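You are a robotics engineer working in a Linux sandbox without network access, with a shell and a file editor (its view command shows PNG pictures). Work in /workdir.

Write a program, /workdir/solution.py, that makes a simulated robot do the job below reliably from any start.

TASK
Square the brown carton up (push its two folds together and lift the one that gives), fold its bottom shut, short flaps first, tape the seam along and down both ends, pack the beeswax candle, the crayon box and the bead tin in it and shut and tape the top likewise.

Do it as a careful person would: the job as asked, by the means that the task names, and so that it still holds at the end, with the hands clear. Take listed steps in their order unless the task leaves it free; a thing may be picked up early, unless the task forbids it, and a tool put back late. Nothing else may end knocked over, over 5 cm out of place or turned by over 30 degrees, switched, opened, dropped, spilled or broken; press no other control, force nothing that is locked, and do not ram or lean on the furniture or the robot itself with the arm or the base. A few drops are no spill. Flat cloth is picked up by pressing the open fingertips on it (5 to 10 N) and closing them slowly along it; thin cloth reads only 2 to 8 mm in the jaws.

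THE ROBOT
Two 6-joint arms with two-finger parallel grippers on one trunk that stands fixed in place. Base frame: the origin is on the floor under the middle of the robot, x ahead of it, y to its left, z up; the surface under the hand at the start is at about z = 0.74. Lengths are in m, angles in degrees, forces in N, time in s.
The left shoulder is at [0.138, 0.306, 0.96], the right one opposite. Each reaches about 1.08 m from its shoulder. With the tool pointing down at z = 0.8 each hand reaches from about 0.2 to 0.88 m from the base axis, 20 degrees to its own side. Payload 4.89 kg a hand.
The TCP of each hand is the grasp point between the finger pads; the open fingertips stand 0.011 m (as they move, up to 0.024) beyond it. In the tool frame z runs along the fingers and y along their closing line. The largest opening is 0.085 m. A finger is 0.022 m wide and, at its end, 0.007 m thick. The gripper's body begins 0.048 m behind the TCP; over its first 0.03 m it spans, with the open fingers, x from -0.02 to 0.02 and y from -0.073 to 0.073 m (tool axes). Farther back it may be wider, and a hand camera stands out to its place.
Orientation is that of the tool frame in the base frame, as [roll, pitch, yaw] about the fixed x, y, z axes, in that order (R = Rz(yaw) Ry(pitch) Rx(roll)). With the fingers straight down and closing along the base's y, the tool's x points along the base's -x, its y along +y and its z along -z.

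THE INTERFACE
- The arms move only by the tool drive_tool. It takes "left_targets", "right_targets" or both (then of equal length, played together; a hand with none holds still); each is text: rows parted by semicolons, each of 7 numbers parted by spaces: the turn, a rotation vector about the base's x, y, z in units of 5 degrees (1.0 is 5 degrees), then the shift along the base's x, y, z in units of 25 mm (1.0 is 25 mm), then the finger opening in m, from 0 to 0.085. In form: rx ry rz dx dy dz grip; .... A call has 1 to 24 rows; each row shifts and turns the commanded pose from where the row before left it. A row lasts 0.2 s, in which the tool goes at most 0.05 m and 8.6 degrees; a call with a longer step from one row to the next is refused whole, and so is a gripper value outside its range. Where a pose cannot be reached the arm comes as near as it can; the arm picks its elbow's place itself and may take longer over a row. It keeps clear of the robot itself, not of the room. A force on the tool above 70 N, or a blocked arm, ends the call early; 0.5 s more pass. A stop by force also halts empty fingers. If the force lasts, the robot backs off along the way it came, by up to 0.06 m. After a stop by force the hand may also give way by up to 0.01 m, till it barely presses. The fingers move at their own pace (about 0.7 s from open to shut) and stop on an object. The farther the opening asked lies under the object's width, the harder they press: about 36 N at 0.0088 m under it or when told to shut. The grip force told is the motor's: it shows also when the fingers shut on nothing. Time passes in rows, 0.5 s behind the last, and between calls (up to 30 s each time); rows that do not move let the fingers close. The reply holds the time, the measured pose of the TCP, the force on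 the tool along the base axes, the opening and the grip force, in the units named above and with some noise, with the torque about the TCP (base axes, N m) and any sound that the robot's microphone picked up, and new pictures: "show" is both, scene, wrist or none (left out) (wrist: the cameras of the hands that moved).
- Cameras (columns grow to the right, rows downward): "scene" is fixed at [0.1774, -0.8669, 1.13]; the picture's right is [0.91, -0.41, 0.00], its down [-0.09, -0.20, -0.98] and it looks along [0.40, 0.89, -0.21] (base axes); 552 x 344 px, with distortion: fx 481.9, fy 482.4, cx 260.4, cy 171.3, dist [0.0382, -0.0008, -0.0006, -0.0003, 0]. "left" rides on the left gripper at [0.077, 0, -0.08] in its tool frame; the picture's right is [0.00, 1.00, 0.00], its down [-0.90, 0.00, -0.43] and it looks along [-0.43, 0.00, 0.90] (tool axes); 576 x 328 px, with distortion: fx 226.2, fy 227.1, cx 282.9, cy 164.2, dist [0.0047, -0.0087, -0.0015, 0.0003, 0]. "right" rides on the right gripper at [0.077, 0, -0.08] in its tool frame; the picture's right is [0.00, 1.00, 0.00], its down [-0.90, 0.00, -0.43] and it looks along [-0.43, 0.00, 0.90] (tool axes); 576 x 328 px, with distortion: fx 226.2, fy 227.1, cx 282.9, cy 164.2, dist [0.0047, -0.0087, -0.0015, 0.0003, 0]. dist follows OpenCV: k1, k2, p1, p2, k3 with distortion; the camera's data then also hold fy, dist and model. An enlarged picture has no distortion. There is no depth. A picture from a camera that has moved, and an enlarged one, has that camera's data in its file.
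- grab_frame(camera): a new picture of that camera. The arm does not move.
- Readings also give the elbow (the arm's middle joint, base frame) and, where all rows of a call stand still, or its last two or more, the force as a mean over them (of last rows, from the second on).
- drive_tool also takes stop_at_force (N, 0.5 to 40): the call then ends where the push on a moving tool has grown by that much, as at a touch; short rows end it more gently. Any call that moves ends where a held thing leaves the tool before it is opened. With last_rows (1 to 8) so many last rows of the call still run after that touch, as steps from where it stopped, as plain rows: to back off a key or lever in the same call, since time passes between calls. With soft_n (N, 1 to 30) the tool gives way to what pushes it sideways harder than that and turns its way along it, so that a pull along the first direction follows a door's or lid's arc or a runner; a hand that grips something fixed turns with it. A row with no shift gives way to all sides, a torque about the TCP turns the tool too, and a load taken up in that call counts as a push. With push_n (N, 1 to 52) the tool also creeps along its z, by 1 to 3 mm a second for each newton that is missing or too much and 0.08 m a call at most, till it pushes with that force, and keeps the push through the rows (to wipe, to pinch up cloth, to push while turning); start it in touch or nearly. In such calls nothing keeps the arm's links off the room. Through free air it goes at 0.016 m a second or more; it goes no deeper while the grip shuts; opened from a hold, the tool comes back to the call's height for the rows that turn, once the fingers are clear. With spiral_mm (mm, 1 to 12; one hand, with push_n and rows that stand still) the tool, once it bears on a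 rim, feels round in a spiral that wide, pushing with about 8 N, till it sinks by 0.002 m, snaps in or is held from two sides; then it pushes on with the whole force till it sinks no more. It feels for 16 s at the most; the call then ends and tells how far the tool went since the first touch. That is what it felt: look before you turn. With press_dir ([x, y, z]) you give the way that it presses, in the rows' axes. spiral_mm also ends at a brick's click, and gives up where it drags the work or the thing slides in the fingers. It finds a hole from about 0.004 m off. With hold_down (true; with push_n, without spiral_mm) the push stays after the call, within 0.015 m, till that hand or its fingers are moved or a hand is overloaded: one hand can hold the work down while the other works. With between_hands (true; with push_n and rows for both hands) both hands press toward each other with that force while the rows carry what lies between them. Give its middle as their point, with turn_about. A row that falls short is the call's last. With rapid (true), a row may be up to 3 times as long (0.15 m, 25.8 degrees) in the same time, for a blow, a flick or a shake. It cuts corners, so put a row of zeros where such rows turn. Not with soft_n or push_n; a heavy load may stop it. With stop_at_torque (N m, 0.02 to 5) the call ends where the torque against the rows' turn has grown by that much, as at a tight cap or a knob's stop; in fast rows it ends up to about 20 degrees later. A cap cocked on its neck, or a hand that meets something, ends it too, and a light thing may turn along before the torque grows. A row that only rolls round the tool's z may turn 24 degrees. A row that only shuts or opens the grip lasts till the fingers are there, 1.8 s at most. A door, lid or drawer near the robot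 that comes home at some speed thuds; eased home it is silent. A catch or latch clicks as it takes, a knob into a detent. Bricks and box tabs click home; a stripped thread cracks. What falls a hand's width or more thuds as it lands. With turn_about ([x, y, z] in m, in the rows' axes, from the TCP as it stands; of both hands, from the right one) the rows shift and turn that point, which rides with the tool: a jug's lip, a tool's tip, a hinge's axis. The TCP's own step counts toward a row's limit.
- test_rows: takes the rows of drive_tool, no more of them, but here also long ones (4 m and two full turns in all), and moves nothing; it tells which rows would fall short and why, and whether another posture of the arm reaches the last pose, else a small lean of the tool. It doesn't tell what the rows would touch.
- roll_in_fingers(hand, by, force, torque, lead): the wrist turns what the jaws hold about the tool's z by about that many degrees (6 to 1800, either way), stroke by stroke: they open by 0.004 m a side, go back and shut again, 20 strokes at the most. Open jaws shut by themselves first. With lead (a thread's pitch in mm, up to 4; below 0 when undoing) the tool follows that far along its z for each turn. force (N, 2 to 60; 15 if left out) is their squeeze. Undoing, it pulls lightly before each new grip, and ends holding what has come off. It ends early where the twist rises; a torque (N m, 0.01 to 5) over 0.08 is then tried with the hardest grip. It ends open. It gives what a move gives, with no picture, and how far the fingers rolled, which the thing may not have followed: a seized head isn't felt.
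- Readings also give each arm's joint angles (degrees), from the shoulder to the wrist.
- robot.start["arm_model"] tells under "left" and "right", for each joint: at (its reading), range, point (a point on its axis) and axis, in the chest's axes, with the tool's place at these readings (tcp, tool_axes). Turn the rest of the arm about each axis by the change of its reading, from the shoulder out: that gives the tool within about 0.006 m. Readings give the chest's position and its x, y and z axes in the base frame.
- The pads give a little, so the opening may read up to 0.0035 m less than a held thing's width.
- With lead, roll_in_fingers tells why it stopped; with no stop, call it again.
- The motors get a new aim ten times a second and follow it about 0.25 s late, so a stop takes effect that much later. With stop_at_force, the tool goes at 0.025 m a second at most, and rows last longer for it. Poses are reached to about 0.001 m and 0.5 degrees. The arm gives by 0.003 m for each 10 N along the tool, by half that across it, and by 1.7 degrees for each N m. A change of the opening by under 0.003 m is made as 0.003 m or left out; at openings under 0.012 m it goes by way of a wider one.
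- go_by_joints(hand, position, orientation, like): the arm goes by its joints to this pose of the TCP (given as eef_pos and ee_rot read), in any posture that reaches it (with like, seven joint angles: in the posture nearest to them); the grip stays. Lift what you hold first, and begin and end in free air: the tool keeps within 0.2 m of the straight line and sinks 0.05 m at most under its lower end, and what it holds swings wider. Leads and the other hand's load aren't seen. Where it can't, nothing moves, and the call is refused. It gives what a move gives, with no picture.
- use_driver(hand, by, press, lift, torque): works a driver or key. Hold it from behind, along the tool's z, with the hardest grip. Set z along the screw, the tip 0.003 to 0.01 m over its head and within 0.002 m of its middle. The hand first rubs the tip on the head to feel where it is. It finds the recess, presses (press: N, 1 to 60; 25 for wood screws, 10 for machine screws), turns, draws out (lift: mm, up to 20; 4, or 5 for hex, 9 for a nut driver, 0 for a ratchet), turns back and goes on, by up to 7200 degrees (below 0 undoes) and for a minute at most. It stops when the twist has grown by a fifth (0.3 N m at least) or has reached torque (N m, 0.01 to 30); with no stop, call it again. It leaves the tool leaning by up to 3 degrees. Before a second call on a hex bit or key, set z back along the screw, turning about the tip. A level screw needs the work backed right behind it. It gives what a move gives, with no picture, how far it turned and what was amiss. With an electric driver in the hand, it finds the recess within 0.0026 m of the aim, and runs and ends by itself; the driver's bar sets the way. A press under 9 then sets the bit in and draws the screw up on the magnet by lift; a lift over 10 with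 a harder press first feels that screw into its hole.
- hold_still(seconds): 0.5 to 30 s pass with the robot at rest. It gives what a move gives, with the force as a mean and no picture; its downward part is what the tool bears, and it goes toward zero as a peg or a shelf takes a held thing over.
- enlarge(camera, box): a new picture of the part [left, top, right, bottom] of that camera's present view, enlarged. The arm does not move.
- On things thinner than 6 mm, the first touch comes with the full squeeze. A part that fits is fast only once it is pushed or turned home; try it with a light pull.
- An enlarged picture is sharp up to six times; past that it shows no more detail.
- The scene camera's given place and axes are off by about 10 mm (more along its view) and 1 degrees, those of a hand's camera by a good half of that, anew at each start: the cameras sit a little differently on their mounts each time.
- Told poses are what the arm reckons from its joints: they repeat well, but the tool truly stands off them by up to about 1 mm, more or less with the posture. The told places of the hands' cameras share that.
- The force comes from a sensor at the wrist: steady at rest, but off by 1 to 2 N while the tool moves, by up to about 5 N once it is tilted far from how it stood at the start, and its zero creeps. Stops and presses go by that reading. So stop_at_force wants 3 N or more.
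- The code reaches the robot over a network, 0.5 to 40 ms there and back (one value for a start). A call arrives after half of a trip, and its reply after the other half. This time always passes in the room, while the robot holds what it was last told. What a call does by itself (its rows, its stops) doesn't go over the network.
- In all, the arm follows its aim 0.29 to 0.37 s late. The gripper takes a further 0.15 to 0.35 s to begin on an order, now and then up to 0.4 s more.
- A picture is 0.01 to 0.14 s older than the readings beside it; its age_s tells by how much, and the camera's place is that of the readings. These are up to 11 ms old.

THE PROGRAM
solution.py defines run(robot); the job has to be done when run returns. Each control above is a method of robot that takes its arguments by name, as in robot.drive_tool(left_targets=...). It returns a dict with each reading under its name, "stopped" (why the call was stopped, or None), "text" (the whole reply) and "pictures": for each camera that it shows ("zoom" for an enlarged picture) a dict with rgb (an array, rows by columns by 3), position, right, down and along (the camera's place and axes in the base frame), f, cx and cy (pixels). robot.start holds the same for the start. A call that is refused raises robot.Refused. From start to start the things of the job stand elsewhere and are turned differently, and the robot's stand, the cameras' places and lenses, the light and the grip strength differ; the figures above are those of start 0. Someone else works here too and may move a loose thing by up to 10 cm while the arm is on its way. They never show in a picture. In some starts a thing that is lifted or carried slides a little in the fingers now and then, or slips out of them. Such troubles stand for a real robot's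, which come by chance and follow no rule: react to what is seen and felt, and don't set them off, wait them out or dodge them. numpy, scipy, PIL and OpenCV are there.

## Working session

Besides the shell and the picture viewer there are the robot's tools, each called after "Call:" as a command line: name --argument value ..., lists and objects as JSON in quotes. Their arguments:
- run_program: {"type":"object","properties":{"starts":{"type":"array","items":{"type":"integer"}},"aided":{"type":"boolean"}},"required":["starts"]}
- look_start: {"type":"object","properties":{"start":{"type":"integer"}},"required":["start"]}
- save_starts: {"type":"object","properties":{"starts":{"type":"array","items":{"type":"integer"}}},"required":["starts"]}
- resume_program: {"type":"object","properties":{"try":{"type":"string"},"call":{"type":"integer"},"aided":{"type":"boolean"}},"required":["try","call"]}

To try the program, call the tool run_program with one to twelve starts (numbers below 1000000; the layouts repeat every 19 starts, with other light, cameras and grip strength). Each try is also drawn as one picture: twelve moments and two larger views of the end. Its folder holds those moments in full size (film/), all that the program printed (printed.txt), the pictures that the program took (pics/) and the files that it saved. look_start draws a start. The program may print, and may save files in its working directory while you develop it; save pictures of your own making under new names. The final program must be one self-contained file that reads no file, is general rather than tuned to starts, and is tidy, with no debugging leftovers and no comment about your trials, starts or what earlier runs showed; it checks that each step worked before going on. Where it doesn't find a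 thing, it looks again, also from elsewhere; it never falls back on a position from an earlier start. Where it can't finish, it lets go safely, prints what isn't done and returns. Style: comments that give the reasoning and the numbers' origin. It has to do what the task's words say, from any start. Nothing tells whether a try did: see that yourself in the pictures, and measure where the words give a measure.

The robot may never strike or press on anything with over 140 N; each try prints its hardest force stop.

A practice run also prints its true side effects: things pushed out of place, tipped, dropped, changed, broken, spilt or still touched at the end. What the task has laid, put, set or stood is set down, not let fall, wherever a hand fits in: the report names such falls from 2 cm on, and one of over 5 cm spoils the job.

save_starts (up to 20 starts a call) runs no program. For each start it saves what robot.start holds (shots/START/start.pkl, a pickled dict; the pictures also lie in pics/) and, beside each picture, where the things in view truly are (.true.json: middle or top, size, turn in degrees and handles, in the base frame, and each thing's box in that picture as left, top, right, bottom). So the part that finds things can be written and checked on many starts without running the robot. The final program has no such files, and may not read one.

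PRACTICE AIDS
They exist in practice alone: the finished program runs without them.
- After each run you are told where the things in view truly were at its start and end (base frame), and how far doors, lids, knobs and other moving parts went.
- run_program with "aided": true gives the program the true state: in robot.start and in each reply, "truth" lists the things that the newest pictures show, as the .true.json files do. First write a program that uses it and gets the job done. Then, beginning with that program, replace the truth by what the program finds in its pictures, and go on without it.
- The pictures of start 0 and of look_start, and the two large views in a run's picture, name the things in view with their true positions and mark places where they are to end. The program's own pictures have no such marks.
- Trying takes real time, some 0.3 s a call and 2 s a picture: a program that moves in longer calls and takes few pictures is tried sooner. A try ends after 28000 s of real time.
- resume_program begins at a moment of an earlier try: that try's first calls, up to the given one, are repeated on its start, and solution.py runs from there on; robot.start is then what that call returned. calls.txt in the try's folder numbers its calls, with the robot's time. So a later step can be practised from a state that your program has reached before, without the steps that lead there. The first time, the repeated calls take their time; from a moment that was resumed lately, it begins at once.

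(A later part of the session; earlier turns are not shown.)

```bash
cd /workdir; cat src/c_vision.py src/d_things.py
```

```text
# ---------------------------------------------------------------- pictures

class Camera:
    """A hand camera: its white balance, and how far it sits from its told place (shift, then turn, in its own axes)."""
    SPREAD = [0.008, 0.008, 0.015, 0.012, 0.012, 0.012]     # that error as the robot's description gives it, m and rad

    def __init__(self, picture):
        self.error = np.zeros(6)
        # The table fills much of the first picture; its red and blue are 0.82 and 0.87 of its green.
        rgb = cv2.GaussianBlur(picture['rgb'].astype(np.float32), (0, 0), 1) + 8
        red, green, blue = rgb.transpose(2, 0, 1)
        table = (green > 1.1 * red) & (green > blue) & (green > 60)
        self.gains = np.ones(3, np.float32)
        if table.mean() > 0.03:
            self.gains[::2] = 0.82 / np.median((red / green)[table]), 0.87 / np.median((blue / green)[table])


class View:
    """One picture, freed of distortion and colour cast, with its colours sorted into classes."""

    def __init__(self, picture, camera):
        self.camera = camera
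        self.told = np.array(picture['position']), np.column_stack([picture[k] for k in ('right', 'down', 'along')])
        self.lens = np.array([[picture['f'], 0, picture['cx']],
                              [0, picture.get('fy', picture['f']), picture['cy']], [0, 0, 1]])
        rgb = picture['rgb'].astype(np.float32)
        free = np.ones(rgb.shape[:2], np.float32)
        if picture.get('dist') is not None:
            rgb, free = (cv2.undistort(m, self.lens, np.array(picture['dist'], float)) for m in (rgb, free))
        self.rgb = rgb * camera.gains
        # The camera's own fingers come into the picture from below, no farther than 6 degrees
        # under its axis; there, whatever is near to black is taken for them.
        soft = cv2.GaussianBlur(self.rgb, (0, 0), 0.8)
        self.light = np.percentile(soft[..., 1], 75)
        below = np.arange(len(rgb))[:, None] > picture['cy'] + 0.09 * picture['f']
        grey = np.ptp(soft, axis=2) < 0.15 * self.light
        own = below & grey & (soft.max(axis=2) < 0.42 * self.light)
        own = cv2.morphologyEx(np.uint8(own), cv2.MORPH_OPEN, np.ones((5, 5), np.uint8))
        self.free = (cv2.dilate(own, np.ones((17, 17), np.uint8)) == 0) & (free > 0.99)
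        # Classes by the logarithms of red and blue over green, which shade leaves nearly as they are.
        r, g, b = np.log(soft + 8).transpose(2, 0, 1)
        u, v, bright = r - g, b - g, soft[..., 1] / self.light
        self.colour = {
            'green': ramp(-u, 0.05, 0.14) * ramp(-v, -0.03, 0.05),
            'tan': ramp(u, 0.05, 0.15) * ramp(-v, 0.1, 0.2) * ramp(-u, -0.7, -0.55),
            'blue': ramp(v - u, 0.2, 0.35) * ramp(-u, 0.04, 0.1) * ramp(v, 0.05, 0.15),
            'purple': ramp(v, 0.1, 0.2) * ramp(u, 0.03, 0.1) * ramp(v - u, -0.03, 0.03),
            'yellow': ramp(u, 0.03, 0.1) * np.maximum(ramp(-v - 1.6 * u, 0.05, 0.3) * ramp(bright, 0.45, 0.7),
                                                      ramp(-v - 1.6 * u, 0.65, 0.95)),      # in the light, or in the shade
            'white': ramp(-np.hypot(u - 0.04, v + 0.04), -0.22, -0.15) * ramp(bright, 0.45, 0.65),
        }

    def pose(self):
        (place, axes), error = self.told, self.camera.error
        return place + axes @ error[:3], axes @ Rotation.from_rotvec(error[3:]).as_matrix()

    def project(self, points):
        place, axes = self.pose()
        seen = (np.asarray(points) - place) @ axes @ self.lens.T
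        return seen[..., :2] / np.maximum(seen[..., 2:], 0.005)

    def read(self, layer, pixels):
        """A layer's values at these pixels (rows by columns by 2), zero outside the picture."""
        pixels = np.clip(pixels, -9, 9999).astype(np.float32)
        return cv2.remap(layer.astype(np.float32), pixels, None, cv2.INTER_LINEAR)


STEP = 0.005    # cell size of the plans in which things are sought


def plan(views, height, middle, half, colours):
    """The colours that the views show on a level plane: 1 there, -1 not there, 0 unseen."""
    offsets = np.arange(-half, half + STEP / 2, STEP)
    x, y = np.meshgrid(middle[0] + offsets, middle[1] + offsets)
    cells = np.dstack([x, y, np.full_like(x, TABLE + height)])
    total, layers = 1e-3, dict.fromkeys(colours, 0)
    for view in views:
        pixels = view.project(cells)
        weight = view.read(view.free, pixels) * (0.4 / np.linalg.norm(cells - view.pose()[0], axis=2)) ** 4
        total = total + weight
        for name in layers:
            layers[name] = layers[name] + weight * (2 * view.read(view.colour[name], pixels) - 1)
    return cells, {name: np.float32(layer / total) for name, layer in layers.items()}


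def search(views, thing, middle, radius, headings):
    """The pose at which the plan looks most like the thing's patches of colour, and how well (0 to 1)."""
    cells, layers = plan(views, thing.top, middle, radius + thing.reach, {p[0] for p in thing.patches})
    n = int(thing.reach / STEP)
    x, y = np.meshgrid(*[np.arange(-n, n + 1) * STEP] * 2)
    within = np.linalg.norm(cells[..., :2] - middle[:2], axis=2) <= radius
    best = -np.inf, None
    for angle in headings:
        u, v = cos(angle) * x + sin(angle) * y, cos(angle) * y - sin(angle) * x
        score = 0
        for colour, weight, shape in thing.patches:
            mask = np.float32(shape(u, v))
            score = score + weight * cv2.filter2D(layers[colour], -1, mask / mask.sum())
        score = np.where(within, score, -1)
        at = np.unravel_index(score.argmax(), score.shape)
        if score[at] > best[0]:
            best = score[at], np.array([*cells[at][:2], angle])
    return best[1], best[0]


def outline(view, solids):
    """Points on the outline that convex solids make in a view, as (corner, corner, share, solid)."""
    corners = [view.project(s) for s in solids]
    hulls = [cv2.convexHull(np.float32(c), returnPoints=False)[:, 0] for c in corners]
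    first = np.cumsum([0] + [len(s) for s in solids])
    rows = []
    for k, hull in enumerate(hulls):
        for a, b in zip(hull, np.roll(hull, -1)):
            n = int(np.clip(np.linalg.norm(corners[k][a] - corners[k][b]) / 4, 1, 100))
            rows += [(first[k] + a, first[k] + b, (i + 0.5) / n, k) for i in range(n)]
    a, b, share, solid = np.array(rows).T
    a, b, solid, share = a.astype(int), b.astype(int), solid.astype(int), share[:, None]
    points = np.concatenate(solids)
    pixels, along = view.project(points[a] * (1 - share) + points[b] * share), np.concatenate(corners)
    along = along[b] - along[a]
    outward = along[:, ::-1] * [1, -1] / np.maximum(np.linalg.norm(along, axis=1, keepdims=True), 1e-9)
    covered = np.zeros(view.free.shape, np.uint8)
    for c, hull in zip(corners, hulls):
        cv2.fillConvexPoly(covered, np.int32(np.clip(c[hull], -1e5, 1e5) * 16), 1, shift=4)
    keep = view.read(covered, (pixels + 2.5 * outward)[None])[0] < 0.5
    for side in (-3, 3):
        keep &= view.read(view.free, (pixels + side * outward)[None])[0] > 0.99
    return a[keep], b[keep], share[keep], solid[keep], pixels[keep], outward[keep]


def sweep(views, model, numbers, radius):
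    """The numbers with that place and heading at which a model's outline best parts tan from other colours."""
    solids, middle = [s for s, _ in model(numbers)], np.array([*numbers[:2], 0])
    offsets = np.arange(-radius, radius + 0.005, 0.01)
    moves = box(offsets, offsets, range(-30, 31, 6))
    turns = Rotation.from_euler('z', moves[:, 2:], degrees=True).as_matrix()
    points, score = np.concatenate(solids) - middle, -np.linalg.norm(moves * [1, 1, 0.002], axis=1)
    for view in views:
        a, b, share, _, _, outward = (column[::3] for column in outline(view, solids))
        if len(a):
            edge = points[a] * (1 - share) + points[b] * share
            pixels = view.project(np.einsum('fij,nj->fni', turns, edge) + (middle + moves * [1, 1, 0])[:, None])
            inside, outside = (view.read(view.colour['tan'], pixels + side * outward) for side in (-6, 6))
            score = score + ((inside - outside) * view.read(view.free, pixels + 6 * outward)).sum(axis=1)
    return np.r_[numbers[:3] + moves[score.argmax()], numbers[3:]]


def fit(views, model, start, spread, reaches=(10, 6, 3, 2)):
    """Move a model till its outline lies on the edges in the views.

    model(numbers) gives convex solids, each with the mix of red, green and blue that is higher
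    inside it than around it. spread tells how far each number may well be off at the start.
    Returns the numbers and the share of the outline that is confirmed.
    """
    numbers, spread = np.array(start, float), np.array(spread, float)
    mixes = [tuple(mix) for _, mix in model(numbers)]
    layers = [{mix: cv2.GaussianBlur(v.rgb @ np.float32(mix), (0, 0), 0.8) / v.light for mix in set(mixes)}
              for v in views]
    for reach in reaches:
        solids, edges = [s for s, _ in model(numbers)], []
        steps = np.arange(-reach - 1, reach + 1.01, 0.25)
        for view, layer in zip(views, layers):
            a, b, share, solid, pixels, outward = outline(view, solids)
            if not len(a):
                continue
            across = pixels[:, None] + steps[:, None] * outward[:, None]
            values = {mix: view.read(layer[mix], across) for mix in layer}
            values = np.array([values[mixes[k]][i] for i, k in enumerate(solid)])
            fall = (values[:, :-8] - values[:, 8:]) * (view.read(view.free, across)[:, 4:-4] > 0.99)
            peak = (fall * np.exp(-0.5 * (steps[4:-4] / reach) ** 2)).argmax(axis=1)
            near = np.abs(np.arange(fall.shape[1]) - peak[:, None]) <= 6
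            strength = fall[np.arange(len(peak)), peak]
            mass = np.maximum(fall - 0.7 * strength[:, None], 0) * near + 1e-9
            offset = (mass * steps[4:-4]).sum(axis=1) / mass.sum(axis=1)
            edges.append((view, a, b, share, pixels + offset[:, None] * outward, outward, ramp(strength, 0.03, 0.1)))
        if not edges:
            return numbers, 0.0

        def gaps(trial):
            points = np.concatenate([s for s, _ in model(trial)])
            return np.concatenate([((view.project(points[a] * (1 - share) + points[b] * share) - found)
                                    * outward).sum(axis=1) for view, a, b, share, found, outward, _ in edges])

        weight = np.concatenate([e[-1] for e in edges])
        for _ in range(4):
            gap = gaps(numbers)
            slopes = np.column_stack([(gaps(numbers + 0.01 * d) - gap) / 0.01 for d in np.diag(spread)])
            trust = weight / (1 + (gap / (0.3 * reach)) ** 2)
            normal = slopes.T @ (trust[:, None] * slopes) + np.eye(len(spread))
            numbers -= spread * np.linalg.solve(normal, slopes.T @ (trust * gap) + (numbers - start) / spread)
    return numbers, np.mean(weight * (np.abs(gaps(numbers)) < 1.5))


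def tape_contrast(view, frame, point, normal):
    """How much more orange than the card beside it each half of the 0.048 wide tape is at a point; 0 if it is hidden."""
    points = placed(frame, point + np.outer((-0.016, -0.011, 0.011, 0.016, -0.037, -0.032, 0.032, 0.037), Y))
    pixels = view.project(points)[None]
    if view.read(view.free, pixels).min() < 0.99 or unit(view.pose()[0] - points[0]) @ turn(Z, frame[2]) @ normal < 0.3:
        return np.zeros(2)
    orange = np.log(view.read(cv2.GaussianBlur(view.rgb, (0, 0), 1), pixels)[0] + 8) @ [1, 0, -1]
    on_tape, beside = orange.reshape(2, 2, 2).mean(axis=2)
    return on_tape - beside

# ---------------------------------------------------------------- the things
# Sizes are in m, in each thing's own frame, with z from the table top.

# Mixes of red, green and blue for fit().
WARM, COLD, LIGHT, AMBER, SUNNY, VIOLET = (1, -1, 0), (-0.7, -0.3, 1), (0, 1, 0), (0.6, 0, -1), (0, 1, -1), (0, -1, 1)


def rectangle(x, y, rim=0.0):
    """A rectangle of these half sizes, or else the band of width rim around it."""
    if rim:
        return lambda u, v: rectangle(x + rim, y + rim)(u, v) & ~rectangle(x, y)(u, v)
    return lambda u, v: (np.abs(u) < x) & (np.abs(v) < y)


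def ring(inner, outer, x=0.0, y=0.0):
    return lambda u, v: (np.hypot(u - x, v - y) >= inner) & (np.hypot(u - x, v - y) < outer)


class Thing:
    """What a thing looks like: patches of colour at the height of its top, and solids."""

    def __init__(self, name, top, reach, patches, solids, headings=(0,), width=None):
        self.name, self.top, self.reach, self.width = name, top, reach, width
        self.patches, self.solids, self.headings = patches, solids, headings

    def model(self, pose):
        """A fourth number of the pose, if there is one, is the height that the thing stands on."""
        return [(placed(pose, solid + sum(pose[3:]) * Z), mix) for solid, mix in self.solids]


# The flat carton: x runs from its left fold to its right one. The flaps are 4 mm narrower than the walls.
FLAT = Thing('flat carton', 0.01, 0.25,
             [('tan', 0.6, rectangle(0.18, 0.12)), ('green', 0.4, rectangle(0.19, 0.13, 0.02))],
             [(box((-0.1865, 0.1865), (-0.05, 0.05), (0.001, 0.009)), WARM),
              (box((-0.182, 0.182), (-0.1255, 0.1255), (0.001, 0.011)), WARM)], range(-180, 0, 5))

# The tape gun lies on its side: x runs from the handle's end to the roller, the roll is to the left.
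GUN = Thing('tape gun', 0.05, 0.17,
            [('blue', 0.35, ring(0, 0.034, 0.036, 0.011)), ('tan', 0.25, ring(0.04, 0.051, 0.036, 0.011)),
             ('blue', 0.4, lambda u, v: rectangle(0.055, 0.009)(u + 0.092, v + 0.0175))],
            [(box((-0.153, -0.03), (-0.028, -0.007), (0.012, 0.046)), COLD),
             (drum(0.036, 0.011, 0.038, (0.054,)), COLD)], range(-180, 180, 6), width=0.022)

# On its other side it shows the metal plate, which leaves an arc of the roll to be seen; the handle's end is down.
GUN_FLIPPED = Thing('tape gun', 0.045, 0.17,
                    [('tan', 0.35, lambda u, v: ring(0.04, 0.051, 0.036, -0.011)(u, v) & (v < -0.03)),
                     ('green', -0.15, lambda u, v: rectangle(0.05, 0.02)(u - 0.02, v)),
                     ('blue', 0.5, lambda u, v: rectangle(0.05, 0.009)(u + 0.097, v - 0.0185))],
                    [(box((-0.153, -0.04), (0.008, 0.029), (0.004, 0.038)) @ turn(Y, 4) + 0.007 * Z, COLD)],
                    range(-180, 180, 6), width=0.022)

# Or it stands on the rim of its roll and the end of its handle, which slopes by 21 degrees; the plate is to the right.
GUN_ON_EDGE = Thing('tape gun', 0.06, 0.17,
                    [('tan', 0.5, lambda u, v: rectangle(0.04, 0.02)(u - 0.04, v)),
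                     ('blue', 0.5, lambda u, v: rectangle(0.05, 0.014)(u + 0.085, v))],
                    [(box((0, 0.123), (-0.017, 0.017), (0, 0.021)) @ turn(Y, 21) - 0.14 * X, COLD),
                     (drum(0, 0, 0.052, (-0.025, 0.025)) @ turn(X, 90) + [0.04, 0, 0.052], WARM)],
                    range(-180, 180, 6), width=0.034)

GUN_BODY = [box((-0.153, 0), (-0.029, -0.006), (0,)), drum(0.036, 0.011, 0.052, (0,)),
            np.r_[drum(0.141, -0.048, 0.013, (0,)), drum(0.06, -0.01, 0.03, (0,))]]       # seen from above

BOARD = 0.008   # thickness of the board that the three things lie on
CANDLE = Thing('beeswax candle', BOARD + 0.035, 0.05,
               [('yellow', 0.5, ring(0, 0.023)), ('yellow', -0.5, ring(0.031, 0.043))],
               [(drum(0, 0, 0.025, (0, 0.035)), SUNNY)], width=0.05)
CRAYONS = Thing('crayon box', BOARD + 0.03, 0.07,
                [('white', 0.5, rectangle(0.041, 0.023)), ('white', -0.5, rectangle(0.046, 0.029, 0.012))],
                [(box((-0.0425, 0.0425), (-0.025, 0.025), (0.03,)), LIGHT)], range(0, 180, 6), width=0.05)
TIN = Thing('bead tin', BOARD + 0.03, 0.05,
            [('purple', 0.5, ring(0, 0.025)), ('purple', -0.5, ring(0.036, 0.048))],
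            [(drum(0, 0, 0.027, (0, 0.03)), VIOLET)], width=0.054)
GOODS = CANDLE, CRAYONS, TIN


def fallen(thing, colour, mix, solid):
    """One of the goods as it lies after a fall, where it shows a rectangle of one colour from above."""
    x, y, top = solid.max(axis=0)
    return Thing(thing.name, 0.8 * top, thing.reach, [(colour, 0.5, rectangle(x - 0.002, y - 0.002)),
                                                      (colour, -0.5, rectangle(x + 0.004, y + 0.004, 0.012))],
                 [(solid, mix)], range(0, 180, 10), width=2 * y)


# The ways that each thing may lie. The round ones may roll on their sides; the crayon box is blue but for its label.
LIES = {GUN: (GUN, GUN_FLIPPED, GUN_ON_EDGE),
        CANDLE: (CANDLE, fallen(CANDLE, 'yellow', SUNNY, drum(-0.025, 0, 0.025, (-0.0175, 0.0175)) @ turn(Y, -90))),
        TIN: (TIN, fallen(TIN, 'purple', VIOLET, drum(-0.027, 0, 0.027, (-0.015, 0.015)) @ turn(Y, -90))),
        CRAYONS: (CRAYONS, *(fallen(CRAYONS, 'blue', COLD, box((-0.0425, 0.0425), (-y, y), (0, z)))
                             for y, z in ((0.025, 0.03), (0.015, 0.05))))}

# The leaflet's foot: x points to its back. It is an A3 sheet that leans back by 27 degrees.
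LEAFLET = Thing('leaflet', 0.0, 0.27,
                [('white', 0.5, lambda u, v: rectangle(0.015, 0.205)(u - 0.018, v)),
                 ('white', -0.5, lambda u, v: rectangle(0.015, 0.205, 0.03)(u - 0.018, v) & (u < 0.02))],
                [], range(-80, 81, 4))
FLAT_OUTLINE = np.array([[x, y, 0] for x in np.linspace(-0.1865, 0.1865, 13) for y in np.linspace(-0.1255, 0.1255, 9)
                         if abs(x) > 0.18 or abs(y) > 0.12])


# The carton: its flaps hinge 0.1117 and 0.0767 from its middle and are 0.075 long. The long flaps'
# hinges (the rim) lie 0.101 apart, the short flaps' 4 mm inside that at either end.
HALF_LENGTH, HALF_WIDTH = 0.1117, 0.0767
RIM = {'bottom': 0.177, 'top': 0.103}       # its height when that end is up
FOOT = box((-0.114, 0, 0.114), (-0.0785, 0.0785), (0,))


def standing(end):
    """Model of the carton with this end up: pose, skew, and the left, right, near and far flaps' angles."""
    def model(numbers):
        solids = [box((-0.114, 0.114), (-0.0785, 0.0785), (0.002, RIM[end]))]
        for inward, angle in zip((-Y, Y, X, -X), numbers[4:]):
            out, half, drop = (HALF_WIDTH, 0.107, 0) if inward[1] else (HALF_LENGTH, 0.072, 0.004)
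            axes = [np.cross(Z, inward), sin(angle) * inward + cos(angle) * Z, sin(angle) * Z - cos(angle) * inward]
            solids.append(box((-half, half), (0, 0.075), (-0.0015, 0.002)) @ axes + (RIM[end] - drop) * Z - out * inward)
        return [(placed(numbers, s + s[:, 1:2] * sin(numbers[3]) * X), WARM) for s in solids]
    return model


def lying(far):
    """Model of the carton on a short wall, reaching from 0.126 before its walls' middle to far behind it."""
    def model(numbers):
        solid = box((-0.126, far), (-0.0785, 0.0785), (0.001, 0.226))
        return [(placed(numbers, solid + solid[:, 2:] * (sin(numbers[3]) * Y + (cos(numbers[3]) - 1) * Z)), WARM)]
    return model


# For each state of the carton: its model, the height to look at, the model's further numbers, and their spread.
# Lying open it leans over by its own weight; folded long flaps spring back half way.
STATES = {'squared': (lying(0.126), 0.13, [19], [5]), 'on its end': (lying(0.0555), 0.13, [0], [2])}
for _end in RIM:
    STATES[_end + ' open'] = standing(_end), RIM[_end] - 0.02, [0, 0, 0, 0, 0], [3, 5, 5, 5, 5]
    STATES[_end + ' folded'] = standing(_end), RIM[_end] - 0.02, [0, 48, 46, 87, 87], [2, 6, 6, 1, 1]
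    STATES[_end + ' shut'] = standing(_end), RIM[_end] - 0.02, [0, 90, 90, 90, 90], [2, 1, 1, 1, 1]
```

```bash
cd /workdir; cat src/e_look.py src/f_room.py
```

```text
# ---------------------------------------------------------------- finding things

SURE = 0.62     # recognise() gives 0.7 to 1 for a thing that is there, and up to 0.6 for its look-alikes


class Eyes:
    """Takes the hands' cameras to where they see a thing, and measures it."""

    def __init__(self, robot, arms):
        self.robot, self.arms = robot, arms
        self.cameras = {hand: Camera(robot.start['pictures'][hand]) for hand in HANDS}
        self.first = [View(robot.start['pictures'][hand], self.cameras[hand]) for hand in HANDS]

    def look(self, hand):
        if self.arms.off_aim(hand) and np.linalg.norm(self.arms.force(hand)) < 3:
            self.arms.take_pose(hand)       # the aim has drifted at a stop
        return View(self.robot.grab_frame(camera=hand)['pictures'][hand], self.cameras[hand])

    def look_from(self, **poses):
        """Pictures from these poses of the hands, or from as near to them as the arms get."""
        with contextlib.suppress(OutOfReach):
            self.arms.travel(**poses)
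        return [self.look(hand) for hand in poses]

    @staticmethod
    def viewpoint(hand, pose, height, distance, facing, lean=0.0):
        """A pose from which the part of the picture above the fingers shows a place from this distance."""
        target = np.array([pose[0], pose[1], TABLE + height]) - 0.02 * level(facing)
        inward = np.cross((target - BASE[hand]) * [1, 1, 0], Z)
        options = []
        for extra in range(0, 61, 5):       # a far place is seen at a slant
            R = turn(inward, extra) @ leaning(level(facing), lean)
            options.append((target - (distance - 0.08) * R[:, 2], R, 0.085))
        return max(options, key=lambda o: min(slack(hand, *o[:2]), 15))

    def survey(self):
        """Find the carton, the gun and the goods, and look at them from all sides; returns the views and the places."""
        views, self.first = self.first, []      # a second survey begins afresh: a thing may have been moved
        starts = {hand: np.array(self.robot.start[hand + '_eef_pos']) for hand in HANDS}
        facing = heading(np.cross(starts['left'] - starts['right'], Z))
        for shift in (-0.04 * X, 0.12 * X, 0.2 * Y, -0.2 * Y):
            views += self.look_from(**{hand: self.viewpoint(hand, starts[hand] + shift, 0, 0.5, facing) for hand in HANDS})
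            found = {t: search(views, t, sum(starts.values()) / 2, 0.75, t.headings) for t in (FLAT, GUN, TIN)}
            if all(score > 0.45 for _, score in found.values()):
                break
        else:
            raise Failed('the carton, the tape gun and the goods are not all to be seen')
        flat, gun, tin = (found[t][0] for t in (FLAT, GUN, TIN))
        goods = search(views, CRAYONS, tin, 0.2, CRAYONS.headings)[0]
        facing = heading(goods - gun) - 90
        for turned, lean in ((60, 10), (-60, 0)):
            views += self.look_from(left=self.viewpoint('left', 0.6 * goods + 0.4 * flat, 0, 0.42, facing - turned, lean),
                                    right=self.viewpoint('right', 0.65 * gun + 0.35 * flat, 0, 0.42, facing + turned, lean))
        views += self.look_from(left=self.viewpoint('left', goods, 0.03, 0.3, facing),
                                right=self.viewpoint('right', gun - 0.03 * level(gun[2]), 0.03, 0.33, facing))
        views += self.look_from(left=self.viewpoint('left', flat, 0, 0.4, facing))
        places = {thing: search(views, thing, near, 0.05, thing.headings)[0] for thing, near in ((FLAT, flat), (GUN, gun))}
        places.update({thing: np.r_[search(views, thing, goods, 0.2, thing.headings)[0], BOARD] for thing in GOODS})
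        return views, self.calibrate(views, places)

    def calibrate(self, views, places):
        """Find where the cameras truly sit, and the things' exact places, from the things' known sizes."""
        def all_places(numbers):
            return {thing: np.r_[place, places[thing][3:]] for thing, place in zip(places, numbers[12:].reshape(-1, 3))}

        def scene(numbers):
            for camera, error in zip(self.cameras.values(), numbers[:12].reshape(2, 6)):
                camera.error = error
            return [solid for thing, place in all_places(numbers).items() for solid in thing.model(place)]

        start = np.concatenate([np.zeros(12)] + [place[:3] for place in places.values()])
        numbers, confirmed = fit(views, scene, start, Camera.SPREAD * 2 + [0.02, 0.02, 8] * len(places), (16, 12, 9, 6, 4, 3, 2))
        log('calibrated', confirmed, numbers[:12], list(all_places(numbers).values()))
        if confirmed < 0.7:
            raise Failed('the pictures do not agree on where the things are')
        return all_places(numbers)

    @staticmethod
    def measure(views, thing, near):
        """A thing's place, if it is within some 15 mm of this one, and the share of its outline that is confirmed."""
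        place, confirmed = fit(views, thing.model, near, (0.02, 0.02, 8, 0.005)[:len(near)], (16, 10, 6, 3, 2))
        log('measure', thing.name, place, place - near, confirmed)
        return place, confirmed

    def recognise(self, view, thing, near):
        """The way that a thing lies within 0.25 of a place, where exactly, and how sure that is (0 to 1)."""
        options = []
        for lie in LIES[thing]:
            rough, likeness = search([view], lie, near, 0.25, lie.headings)
            place, confirmed = self.measure([view], lie, np.r_[rough, near[3:]])
            options.append((lie, place, 0.7 * likeness + 0.3 * confirmed))
        log('recognise', thing.name, [o[1:] for o in options])
        return max(options, key=lambda option: option[2])

    def locate(self, thing, hand, near):
        """Look at a thing from right above. If it has been moved or has fallen, it is sought all around.

        Returns the way that it lies, its place and the view.
        """
        spots = [near[:3] + shift for shift in (0 * X, -0.1 * X, 0.12 * X, 0.25 * Y, -0.25 * Y)]
        for _ in range(8):
            spot = spots.pop(0)
            view, = self.look_from(**{hand: self.viewpoint(hand, spot, 0, 0.48, heading(spot - BASE[hand]))})
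            lie, place, sure = self.recognise(view, thing, np.r_[spot, near[3:]])
            if sure > SURE and np.linalg.norm((place[:3] - spot)[:2]) < 0.06:
                return lie, place, view
            if sure > SURE:
                spots.insert(0, place[:3])
            if not spots:
                break
        raise Failed(f'the {thing.name} is not to be seen')

    def look_aslant(self, frame, height, distance=0.43, lean=22):
        """Pictures of a place from its left and its right near corner, by the hands that are free."""
        return self.look_from(**{hand: self.viewpoint(hand, frame, height, distance, frame[2] - 55 * SIDE[hand], lean)
                                 for hand in HANDS if hand not in self.arms.loads})


# ---------------------------------------------------------------- room to work

class Room:
    """The table as a map of what is free, and how easily the arms can take a pose over it."""
    LOW = 0.06      # the height of all that lies about: the gun is the thickest thing, 0.058

    def __init__(self, views, flat, gun):
        # A spot is free if any one picture shows the table there, or if the carton or the gun lies on it.
        self.cells = plan([], 0, flat, 0.9, ())[0]
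        free = np.zeros(self.cells.shape[:2], np.uint8)
        for view in views:
            free |= view.read(view.colour['green'] * view.free, view.project(self.cells)) > 0.6
        self.draw(free, placed(flat, FLAT_OUTLINE * 1.02), 1)
        for solid in GUN_BODY:
            self.draw(free, placed(gun, (solid[:, None] + drum(0, 0, 0.015, (0,))).reshape(-1, 3)), 1)
        free = cv2.morphologyEx(free, cv2.MORPH_OPEN, np.ones((2, 2), np.uint8))
        free = cv2.morphologyEx(free, cv2.MORPH_CLOSE, np.ones((3, 3), np.uint8))
        labels = cv2.connectedComponents(free)[1]
        free = np.uint8(labels == labels[len(free) // 2, len(free) // 2])
        table = cv2.fillConvexPoly(np.zeros_like(free), cv2.convexHull(cv2.findNonZero(free)), 1)
        self.to_edge = self.distances(table)
        self.free = free | (self.to_edge < 0.015)
        self.mark_gun(gun)
        leaflet, score = search(views, LEAFLET, flat, 0.55, LEAFLET.headings)
        self.leaflet = leaflet if score > 0.45 else None

    def mark_gun(self, pose):
        """Enter where the gun lies; None takes it off the map."""
        free = self.free.copy()
        for solid in GUN_BODY if pose is not None else ():
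            self.draw(free, placed(pose, solid), 0)
        self.to_things = self.distances(free)

    @staticmethod
    def distances(inside):
        inside = np.uint8(inside)
        return STEP * (cv2.distanceTransform(inside, cv2.DIST_L2, 5) - cv2.distanceTransform(1 - inside, cv2.DIST_L2, 5))

    def index(self, points):
        return np.int32(np.clip(np.round((points[..., :2] - self.cells[0, 0, :2]) / STEP), 0, len(self.cells) - 1))

    def draw(self, layer, points, value):
        cv2.fillConvexPoly(layer, cv2.convexHull(self.index(points)), value)

    def lookup(self, layer, points):
        index = self.index(points)
        return layer[index[..., 1], index[..., 0]]

    def gaps(self, points, low=LOW):
        """How far these points are from the leaflet and from the low things on the table."""
        height = points[..., 2] - TABLE
        beside, above = self.lookup(self.to_things, points), height - low
        gaps = np.where(above > 0, np.hypot(np.maximum(beside, 0), above), beside)
        if self.leaflet is not None:
            u, v, _ = np.moveaxis((points - [*self.leaflet[:2], 0]) @ turn(Z, self.leaflet[2]), -1, 0)
            out = np.array([sin(27) * height - cos(27) * u, np.abs(v) - 0.21, height - 0.265, u - 0.2])
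            gaps = np.minimum(gaps, np.linalg.norm(np.maximum(out, 0), axis=0) + np.minimum(out.max(axis=0), 0))
        return gaps

    def ease(self, frames, why=None, **named):
        """For each frame, the ease of the hardest pose."""
        return self.eases(frames, why, **named).min(axis=1)

    def eases(self, frames, why=None, load=None, gaps=None, **ways):
        """For each frame (x, y, heading), how easily the hands take each of these poses, given in that frame.

        1 stands for 15 degrees to spare in every joint and 15 mm around the arms; below 0 it can't be done.
        """
        frames = np.atleast_2d(frames)
        turns = Rotation.from_euler('z', frames[:, 2:], degrees=True).as_matrix()
        scores, arms = {}, []
        for hand, way in ways.items():
            p = all_placed(frames, [g[0] for g in way])
            R = turns[:, None] @ np.array([g[1] for g in way])
            spare, _, arm = posture(hand, p, R)
            own = np.array([gripper(g[2]) + (load if load and hand == 'right' else []) for g in way])
            balls = np.concatenate([p[:, :, None] + np.einsum('fnij,nkj->fnki', R, own[..., :3]), arm], axis=2)
            radii = np.r_[own[0, :, 3], [0.06] * 3, [0.05] * 2, 0.105, 0.08, 0.08, 0.085, 0.095]     # the last five with the robot's own margin
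            arms.append((balls, radii))
            x, y, z = np.moveaxis(balls[:, :, :-7], -1, 0)
            trunk = np.minimum(np.hypot(x, y) - 0.08, np.hypot(np.maximum(x - 0.15, 0), np.maximum(z - 0.8, 0)))
            scores[hand + ' reach'] = spare / 15
            scores[hand + ' things'] = ((gaps or self.gaps)(balls) - radii).min(axis=2) / 0.015
            scores[hand + ' table'] = (balls[:, :, 4:, 2] - TABLE - radii[4:]).min(axis=2) / 0.015
            scores[hand + ' trunk'] = (trunk - radii[:-7]).min(axis=2) / 0.015
            scores[hand + ' itself'] = between_balls(balls[:, :, :-9], radii[:-9], balls[:, :, -4:], radii[-4:]) / 0.015
        if len(arms) == 2:
            (left, left_radii), (right, right_radii) = arms
            scores['arms'] = np.minimum(between_balls(left[:, :, -10:], left_radii[-10:], right, right_radii),
                                        between_balls(left, left_radii, right[:, :, -10:], right_radii[-10:])) / 0.015
        if why is not None: why.update({k: v[0] for k, v in scores.items()})
        return np.min(list(scores.values()), axis=0)


def gripper(opening):
    """Balls (x, y, z, radius) in the tool frame that stand for fingertips, knuckles, body and camera."""
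    y = opening / 2
    return [(0, side * at, z, r) for at, z, r in ((y + 0.003, tip(opening) - 0.008, 0.012), (0.3 * y + 0.042, -0.05, 0.02))
            for side in (1, -1)] + [(-0.01, 0, -0.1, 0.045), (0, 0, -0.17, 0.045), (0.08, 0, -0.1, 0.028)]


def from_box(points, place, half, top, hollow=False):
    """How far points are from a box on the table, or from the walls of a hollow one."""
    local = np.abs((points - placed(place, 0 * Z)) @ turn(Z, place[2]))[..., :2] - half
    beside = np.linalg.norm(np.maximum(local, 0), axis=-1) + hollow * np.minimum(local.max(axis=-1), 0)
    return np.hypot(beside, np.maximum(points[..., 2] - TABLE - top, 0))


def between_balls(a, a_radii, b, b_radii):
    return (np.linalg.norm(a[..., None, :] - b[..., None, :, :], axis=-1) - a_radii[:, None] - b_radii).min(axis=(-1, -2))
```

```bash
cd /workdir; cat src/g_poses.py src/h_strokes.py
```

```text
# ---------------------------------------------------------------- where the hands go
# Poses are (position, orientation, opening) in the carton's frame: x along the seam and away from
# the robot, y to the left, z from the table top.


def on(frame, pose):
    """A pose, or a list of them, taken from a frame (x, y, heading) to the base frame."""
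    if isinstance(pose, list):
        return [on(frame, p) for p in pose]
    return placed(frame, pose[0]), turn(Z, frame[2]) @ pose[1], pose[2]


def shifted(pose, by):
    return pose[0] + by, pose[1], pose[2]


def fingertips(point, R, opening):
    """The pose that puts the middle between the fingertips at a point."""
    return np.asarray(point, float) - tip(opening) * R[:, 2], R, opening


def at_fold(hand, angle, squeeze, lap=0.003, lean=0.0):
    """A hand's two fingers against a fold of the carton, which rests on its lowest hinge at y = 0.

    The wall from that hinge to the fold (0.22 on the left, 0.15 on the right) has risen by angle.
    The fingers stand squeeze too close, and reach down past the fold by lap.
    """
    side = SIDE[hand]
    wall = 0.22 if hand == 'left' else 0.15
    R = leaning(-side * Y, lean)
    point = np.array([0, side * wall * cos(angle), 0.0035 + wall * sin(angle)])
    point += (0.0123 - squeeze) * R[:, 0] + lap * R[:, 2]      # half a finger's width and half the board
    if angle > 45:                          # a steep wall meets the leaning fingers' tips before their sides
        point += side * Y * max(lap, 0) * sin(max(lean + angle - 90, 0))
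    point[2] = max(point[2], 0.0005 + 0.011 * sin(lean))
    return fingertips(point, R, 0.05)


def at_wall(hand, height, slope, gap):
    """A hand's two fingers on the middle of a long wall; slope turns both hands about the line between them."""
    inward, along = -SIDE[hand] * Y, sin(slope) * X - cos(slope) * Z
    R = tool(cos(40) * inward + sin(40) * along, sin(40) * inward - cos(40) * along)
    return fingertips(height * Z - (0.0785 + gap) * inward - 0.011 * R[:, 0], R, 0.07)


def on_flap(hinge, inward, angle, radius, R, opening, off=0.0):
    """Fingertips on the outside of a flap that has been folded inward by angle, radius from its hinge."""
    normal = sin(angle) * Z - cos(angle) * inward
    off += 0.0015 + 0.011 * abs(normal @ R[:, 0]) + 0.007 * abs(normal @ R[:, 1]) / (2 if opening else 1)    # half a board, half a finger
    return fingertips(hinge + radius * (sin(angle) * inward + cos(angle) * Z) + off * normal, R, opening)


def on_far_flap(rim, angle, off=0.0):
    """The right hand, wide open along the seam: its far finger folds the far short flap."""
    pose = on_flap(np.array([HALF_LENGTH, -0.018, rim - 0.004]), -X, angle, np.interp(angle, (0, 90), (0.06, 0.066)),
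                   leaning(Y, 0), 0.085, off)
    return shifted(pose, -0.046 * X)


def on_near_flap(rim, angle, off=0.0, turned=0.0):
    return on_flap(np.array([-HALF_LENGTH, -0.012, rim - 0.004]), X, angle, np.interp(angle, (0, 90), (0.06, 0.04)),
                   leaning(level(turned), np.interp(angle, (0, 90), (20, 40))), 0.0, off)


def on_long_flap(hand, rim, angle, lean, off=0.0, turned=0.0):
    side = SIDE[hand]
    return on_flap(np.array([0, side * HALF_WIDTH, rim]), -side * Y, angle, np.interp(angle, (0, 90), (0.062, 0.048)),
                   leaning(level(-side * (90 - turned)), lean), 0.0, off)


# How the hand holds the gun: where along the handle, how high over its middle, and the fingers' slant towards
# its nose. It is taken close to the roll. Lifted, it sags till the handle's end bears on the hand, 6 degrees on.
TAKEN, HELD = np.array([-0.052, 0, 35]), np.array([-0.052, 0, 41])
ROLLER = np.array([0.141, -0.048, 0.031])


def at_gun(hold):
    """The hand at the handle, in the frame of the lying gun."""
    return np.array([hold[0], -0.0175, 0.029 + hold[1]]), leaning(X, hold[2]), 0.0


# Balls (x, y, z, radius) in the tool frame that stand for the held gun's roll, handle and roller.
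GUN_LOAD = [(*(middle - at_gun(HELD)[0]) @ at_gun(HELD)[1], radius)
            for middle, radius in (((0.036, 0.011, 0.029), 0.053), ((-0.14, -0.0175, 0.029), 0.02), (ROLLER, 0.02))]


def gun_in_hand(hand_pose, hold):
    """Model of the held gun's tape: the roll, and the length that runs from there round the roller."""
    p, R, _ = at_gun(hold)
    edges = 0.007, 0.055
    solids = drum(0.036, 0.011, 0.052, edges), np.r_[drum(*ROLLER[:2], 0.0125, edges), box((0.082,), (0.036,), edges)]
    return [(hand_pose[0] + (solid - p) @ R @ hand_pose[1].T, AMBER) for solid in solids]


def at_handle(lie):
    """The ways to take the gun from above, as it lies: with the camera to the back or the front, and at a slant."""
    point = {GUN: (-0.052, -0.0175, 0.029), GUN_FLIPPED: (-0.07, 0.0185, 0.028), GUN_ON_EDGE: (-0.07, 0, 0.04)}[lie]
    return [(np.array(point), turn(Y, -lean) @ leaning(side * X, 0), 0.0)
            for side, lean in ((1, 0), (1, 20), (-1, 0), (-1, 20), (1, 35), (-1, 35), (1, -25))]


def tipped(lie, grasp):
    """The hand when it has rolled a fallen gun to the right.

    Such a roll takes a flipped gun onto its edge, and from there onto its plate. It goes past the angle
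    at which the gun balances, 60 and 20 degrees.
    """
    height, roll = (0.064, turn(Y, -8) @ turn(X, 72)) if lie is GUN_FLIPPED else (0.046, turn(X, 45))
    return np.array([-0.07, 0, height]), roll @ grasp[1], 0.0


def at_goods(lean, off=0.0):
    """The hand at one of the goods, in its frame; the fingertips stay 7 mm over what it stands on."""
    return np.array([off, 0, 0.028]), leaning(X, lean), 0.075


def gun_axes(dive):
    """The gun standing over the seam with its nose pointing away, and down by dive."""
    nose = cos(dive) * X - sin(dive) * Z
    return np.column_stack([nose, np.cross(-Y, nose), -Y])


def with_roller(point, dive, hold=HELD):
    """The right hand's pose that puts the roller's middle at a point."""
    axes, (p, R, opening) = gun_axes(dive), at_gun(hold)
    return point + axes @ (p - ROLLER), axes @ R, opening


def on_seam(x, z, facing, dive, force, hold):
    """The roller pressed on the carton at (x, z), where its face looks away from the robot (0), up (90) or back (180).

    Arm and grip give 0.4 mm a newton along the gun, and 1.5 mm across it.
    """
    normal, lever = cos(facing) * X + sin(facing) * Z, unit(gun_axes(dive) @ (ROLLER - at_gun(hold)[0]))
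    give = 0.0015 * normal - 0.0011 * lever * (lever @ normal)
    return with_roller(np.array([x, 0, z]) + 0.012 * normal - force * give, dive, hold)


def facing_gun(top):
    """The left hand over the near end; its camera looks past the right flap at the gun, below the open fingers."""
    return fingertips([-0.1, -0.07, top + 0.125], leaning(level(-38), 45), 0.085)


def over_end(top, side, lean):
    """A hand whose camera looks back and down at the far (1) or near (-1) end wall, between the open fingers."""
    R = leaning(-side * X, -lean)
    camera = np.array([side * 0.114, 0, top - 0.03]) + 0.23 * (side * sin(33) * X + cos(33) * Z)
    return camera - R @ [0.077, 0, -0.08], R, 0.085


def on_both_flaps(top, lean):
    """The left hand with a finger on each long flap, at the near end."""
    return fingertips([-0.08, 0, top + 0.011 * sin(lean)], leaning(X, lean), 0.07)


def beside_seam(top, towards):
    """The left hand, shut, on the left long flap and clear of the gun's track."""
    return fingertips([0.06, 0.025, top + 0.011 * sin(45)], leaning(level(towards), 45), 0.0)


# ---------------------------------------------------------------- the strokes of each step
# A stroke is (speed in m a row, poses of the left hand, poses of the right hand); a hand with no
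# poses holds still. Each step has a few variants, so that an arm near its limits can take another.

def pairs(speed, poses):
    return speed, [left for left, _ in poses], [right for _, right in poses]


def folds(left, right, squeeze, lap=0.003, leans=(0, 0)):
    return at_fold('left', left, squeeze, lap, leans[0]), at_fold('right', right, squeeze, lap, leans[1])


def squaring(lean):
    """From the right angle on: past it, and down on the short wall, with the carton's middle at y = 0.

    The creases spring back by 47 degrees, so the walls are bent on to their stop at about 137.
    """
    def stroke(*rows):
        return pairs(0.01, [[shifted(pose, 0.075 * Y) for pose in folds(left, right, squeeze, lap, leans)]
                            for left, right, squeeze, lap, *leans in rows])
    return [stroke((45, 45, 0.002, 0.01, 0, 0), (55, 55, 0.002, 0.01, 4, 2), (64, 64, 0.002, 0.01, 8, 6),
                   (68.5, 68.5, 0.002, 0.01, 13, 11)),
            stroke((60, 60, 0.002, 0.01, 6, 6), (50, 48, 0.002, 0.01, 0, 6), (60, 36, 0.002, 0.01, lean / 3, 10),
                   (70, 24, 0.002, 0.01, 0.6 * lean, 18), (80, 12, 0.002, 0.01, lean, 26),
                   (86, 5, 0.001, 0.01, lean, 30), (90, 0, 0, 0.01, lean, 32)),
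            stroke((90, 0, -0.02, 0, lean, 32), (90, 0, -0.03, -0.07, lean, 32))]


def walls(height, slope, gap):
    return [at_wall(hand, height, slope, gap) for hand in HANDS]


def rolling(before, after, slope, lean=0.0, angle=90):
    """Clamp the carton by its long walls and turn its near side up by angle; before and after are its middle's heights.

    A carton that leans to the left is pushed upright first, as it would jam between the hands.
    3 mm too close on either side is about 10 N. It is carried 12 mm above where its lowest edge would touch.
    """
    def beside(height, left, right):
        return at_wall('left', height, slope, left), at_wall('right', height, slope, right)

    return [pairs(0.045, [beside(before + 0.1, 0.05 + 0.22 * sin(lean), 0.05), beside(before, 0.025 + 0.15 * sin(lean), 0.025)]),
            pairs(0.006, [beside(before, 0.002, 0.008), walls(before, slope, -0.003)]),
            pairs(0.015, [walls(before * cos(a) + after * sin(a) + 0.012, slope - a, -0.003) for a in np.linspace(0, angle, 13)]),
            pairs(0.004, [walls(after, slope - angle, -0.003)]),
            pairs(0.006, [walls(after, slope - angle, 0.025)]),
            pairs(0.045, [walls(after + 0.15, slope - angle, 0.05)])]


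def creasing(rim, variant):
    """Fold the short flaps, then the long ones over them.

    Both short flaps are pushed at once, as one alone would skew the carton. They spring back half way,
    so the right hand's open fingers hold both down till the left long flap lies well over them:
    a push on a flap that is still steep would throw the light carton aside.
    """
    near_turn, left_turn, right_turn = variant

    def near(angle, off=0.0):
        return on_near_flap(rim, angle, off, near_turn)

    def left(angle, lean, off=0.0):
        return on_long_flap('left', rim, angle, lean, off, left_turn)

    def right(angle, off=0.0):
        return on_long_flap('right', rim, angle, 35, off, right_turn)

    return [(0.045, [shifted(near(0, 0.03), 0.05 * Z), near(0, 0.015)],
             [shifted(on_far_flap(rim, 0, 0.015), 0.05 * Z), on_far_flap(rim, 0, 0.015)]),
            pairs(0.012, [(near(a), on_far_flap(rim, b)) for a, b in (
                (0, 0), (12, 12), (27, 25), (48, 40), (66, 52), (82, 64), (94, 76), (102, 88), (105, 98))]),
            (0.02, [shifted(near(105), by) for by in ([-0.015, 0, 0.022], [-0.055, 0.01, 0.03])], []),
            (0.045, [(np.array([-0.15, 0.15, rim + 0.11]), leaning(unit(X - Y), 25), 0.0),
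                     shifted(left(0, 55, 0.02), 0.02 * Z), left(0, 55, 0.02)], []),
            (0.01, [left(a, 55) for a in (0, 10, 20, 35, 55, 68)] + [left(78, 50)], []),
            (0.03, [], [shifted(on_far_flap(rim, 98), 0.12 * Z), shifted(right(0, 0.02), 0.07 * Z), right(0, 0.02)]),
            (0.012, [left(84, 42), left(90, 35), left(90, 35, -0.004)], []),
            (0.012, [], [right(a) for a in (0, 10, 20, 35, 55, 70, 82, 90)] + [right(90, -0.004)]),
            (0.015, [left(90, 35, 0.09)], [right(90, 0.09)])]


def ends(strokes):
    """Both hands' poses at the start and at the end of each stroke."""
    ways = {hand: [] for hand in HANDS}
    for _, *poses in strokes:
        for hand, way in zip(HANDS, poses):
            way = way or ways[hand][-1:]
            ways[hand] += [way[0], way[-1]]
    return ways


SLOPES = (45, 60, 30, 75)
CREASINGS = ((0, 0, 0), (-35, 30, 0), (0, 0, 30), (-35, 30, 30))

TAPINGS = (list(itertools.product((100, 90), (40, 60))), list(itertools.product((25, 38), (-90, -60))))


def before_taping(top, hold=HELD):
    """The gun's way in from the right to behind the far wall. Its hold is measured at the first of these poses."""
    return [with_roller(np.array([x, y, top - 0.06]), 80, hold) for x, y in ((0.12, -0.17), (0.138, -0.115), (0.138, 0))]


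def after_taping(top, dive, hold=HELD):
    """The gun's way from the near wall round the right corner; raised, it is the sooner back over the table."""
    return [with_roller(np.array(point), a, hold) for *point, a in (
        (-0.143, 0, top - 0.06, dive), (-0.146, -0.06, top - 0.06, 50), (-0.135, -0.14, 0.05, 55))]


def taping_ends(rim, part, variant):
    """The outermost poses of the taping's far part (0) and near part (1)."""
    top = rim + 0.0045
    if part == 0:
        dive, lean = variant
        left = [facing_gun(top)] + [on_both_flaps(top, lean)] * 5
        right, places = before_taping(top), ((0.135, -0.06, dive), (0.128, 0.006, dive), (0.05, 0.012, 60))
    else:
        dive, towards = variant
        left = [beside_seam(top, towards)] * 5
        right, places = after_taping(top, dive), ((-0.02, 0.012, 50), (-0.12, 0.012, dive))
    return dict(left=left, right=right + [with_roller(np.array([x, 0, top + z]), a) for x, z, a in places], load=GUN_LOAD)


# Where the goods go along the carton, the fingers' lean there, and how far off its middle each is held.
# The leans keep the gripper's camera and body off the end flaps; the goods stand 8 mm apart.
SLOTS = {CANDLE: (0.078, 20, 0.0), CRAYONS: (-0.06, -15, 0.03), TIN: (0.0165, 0, 0.0)}
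CARRY = 0.235      # the height at which they are carried: 2 cm clear of the open flaps
```

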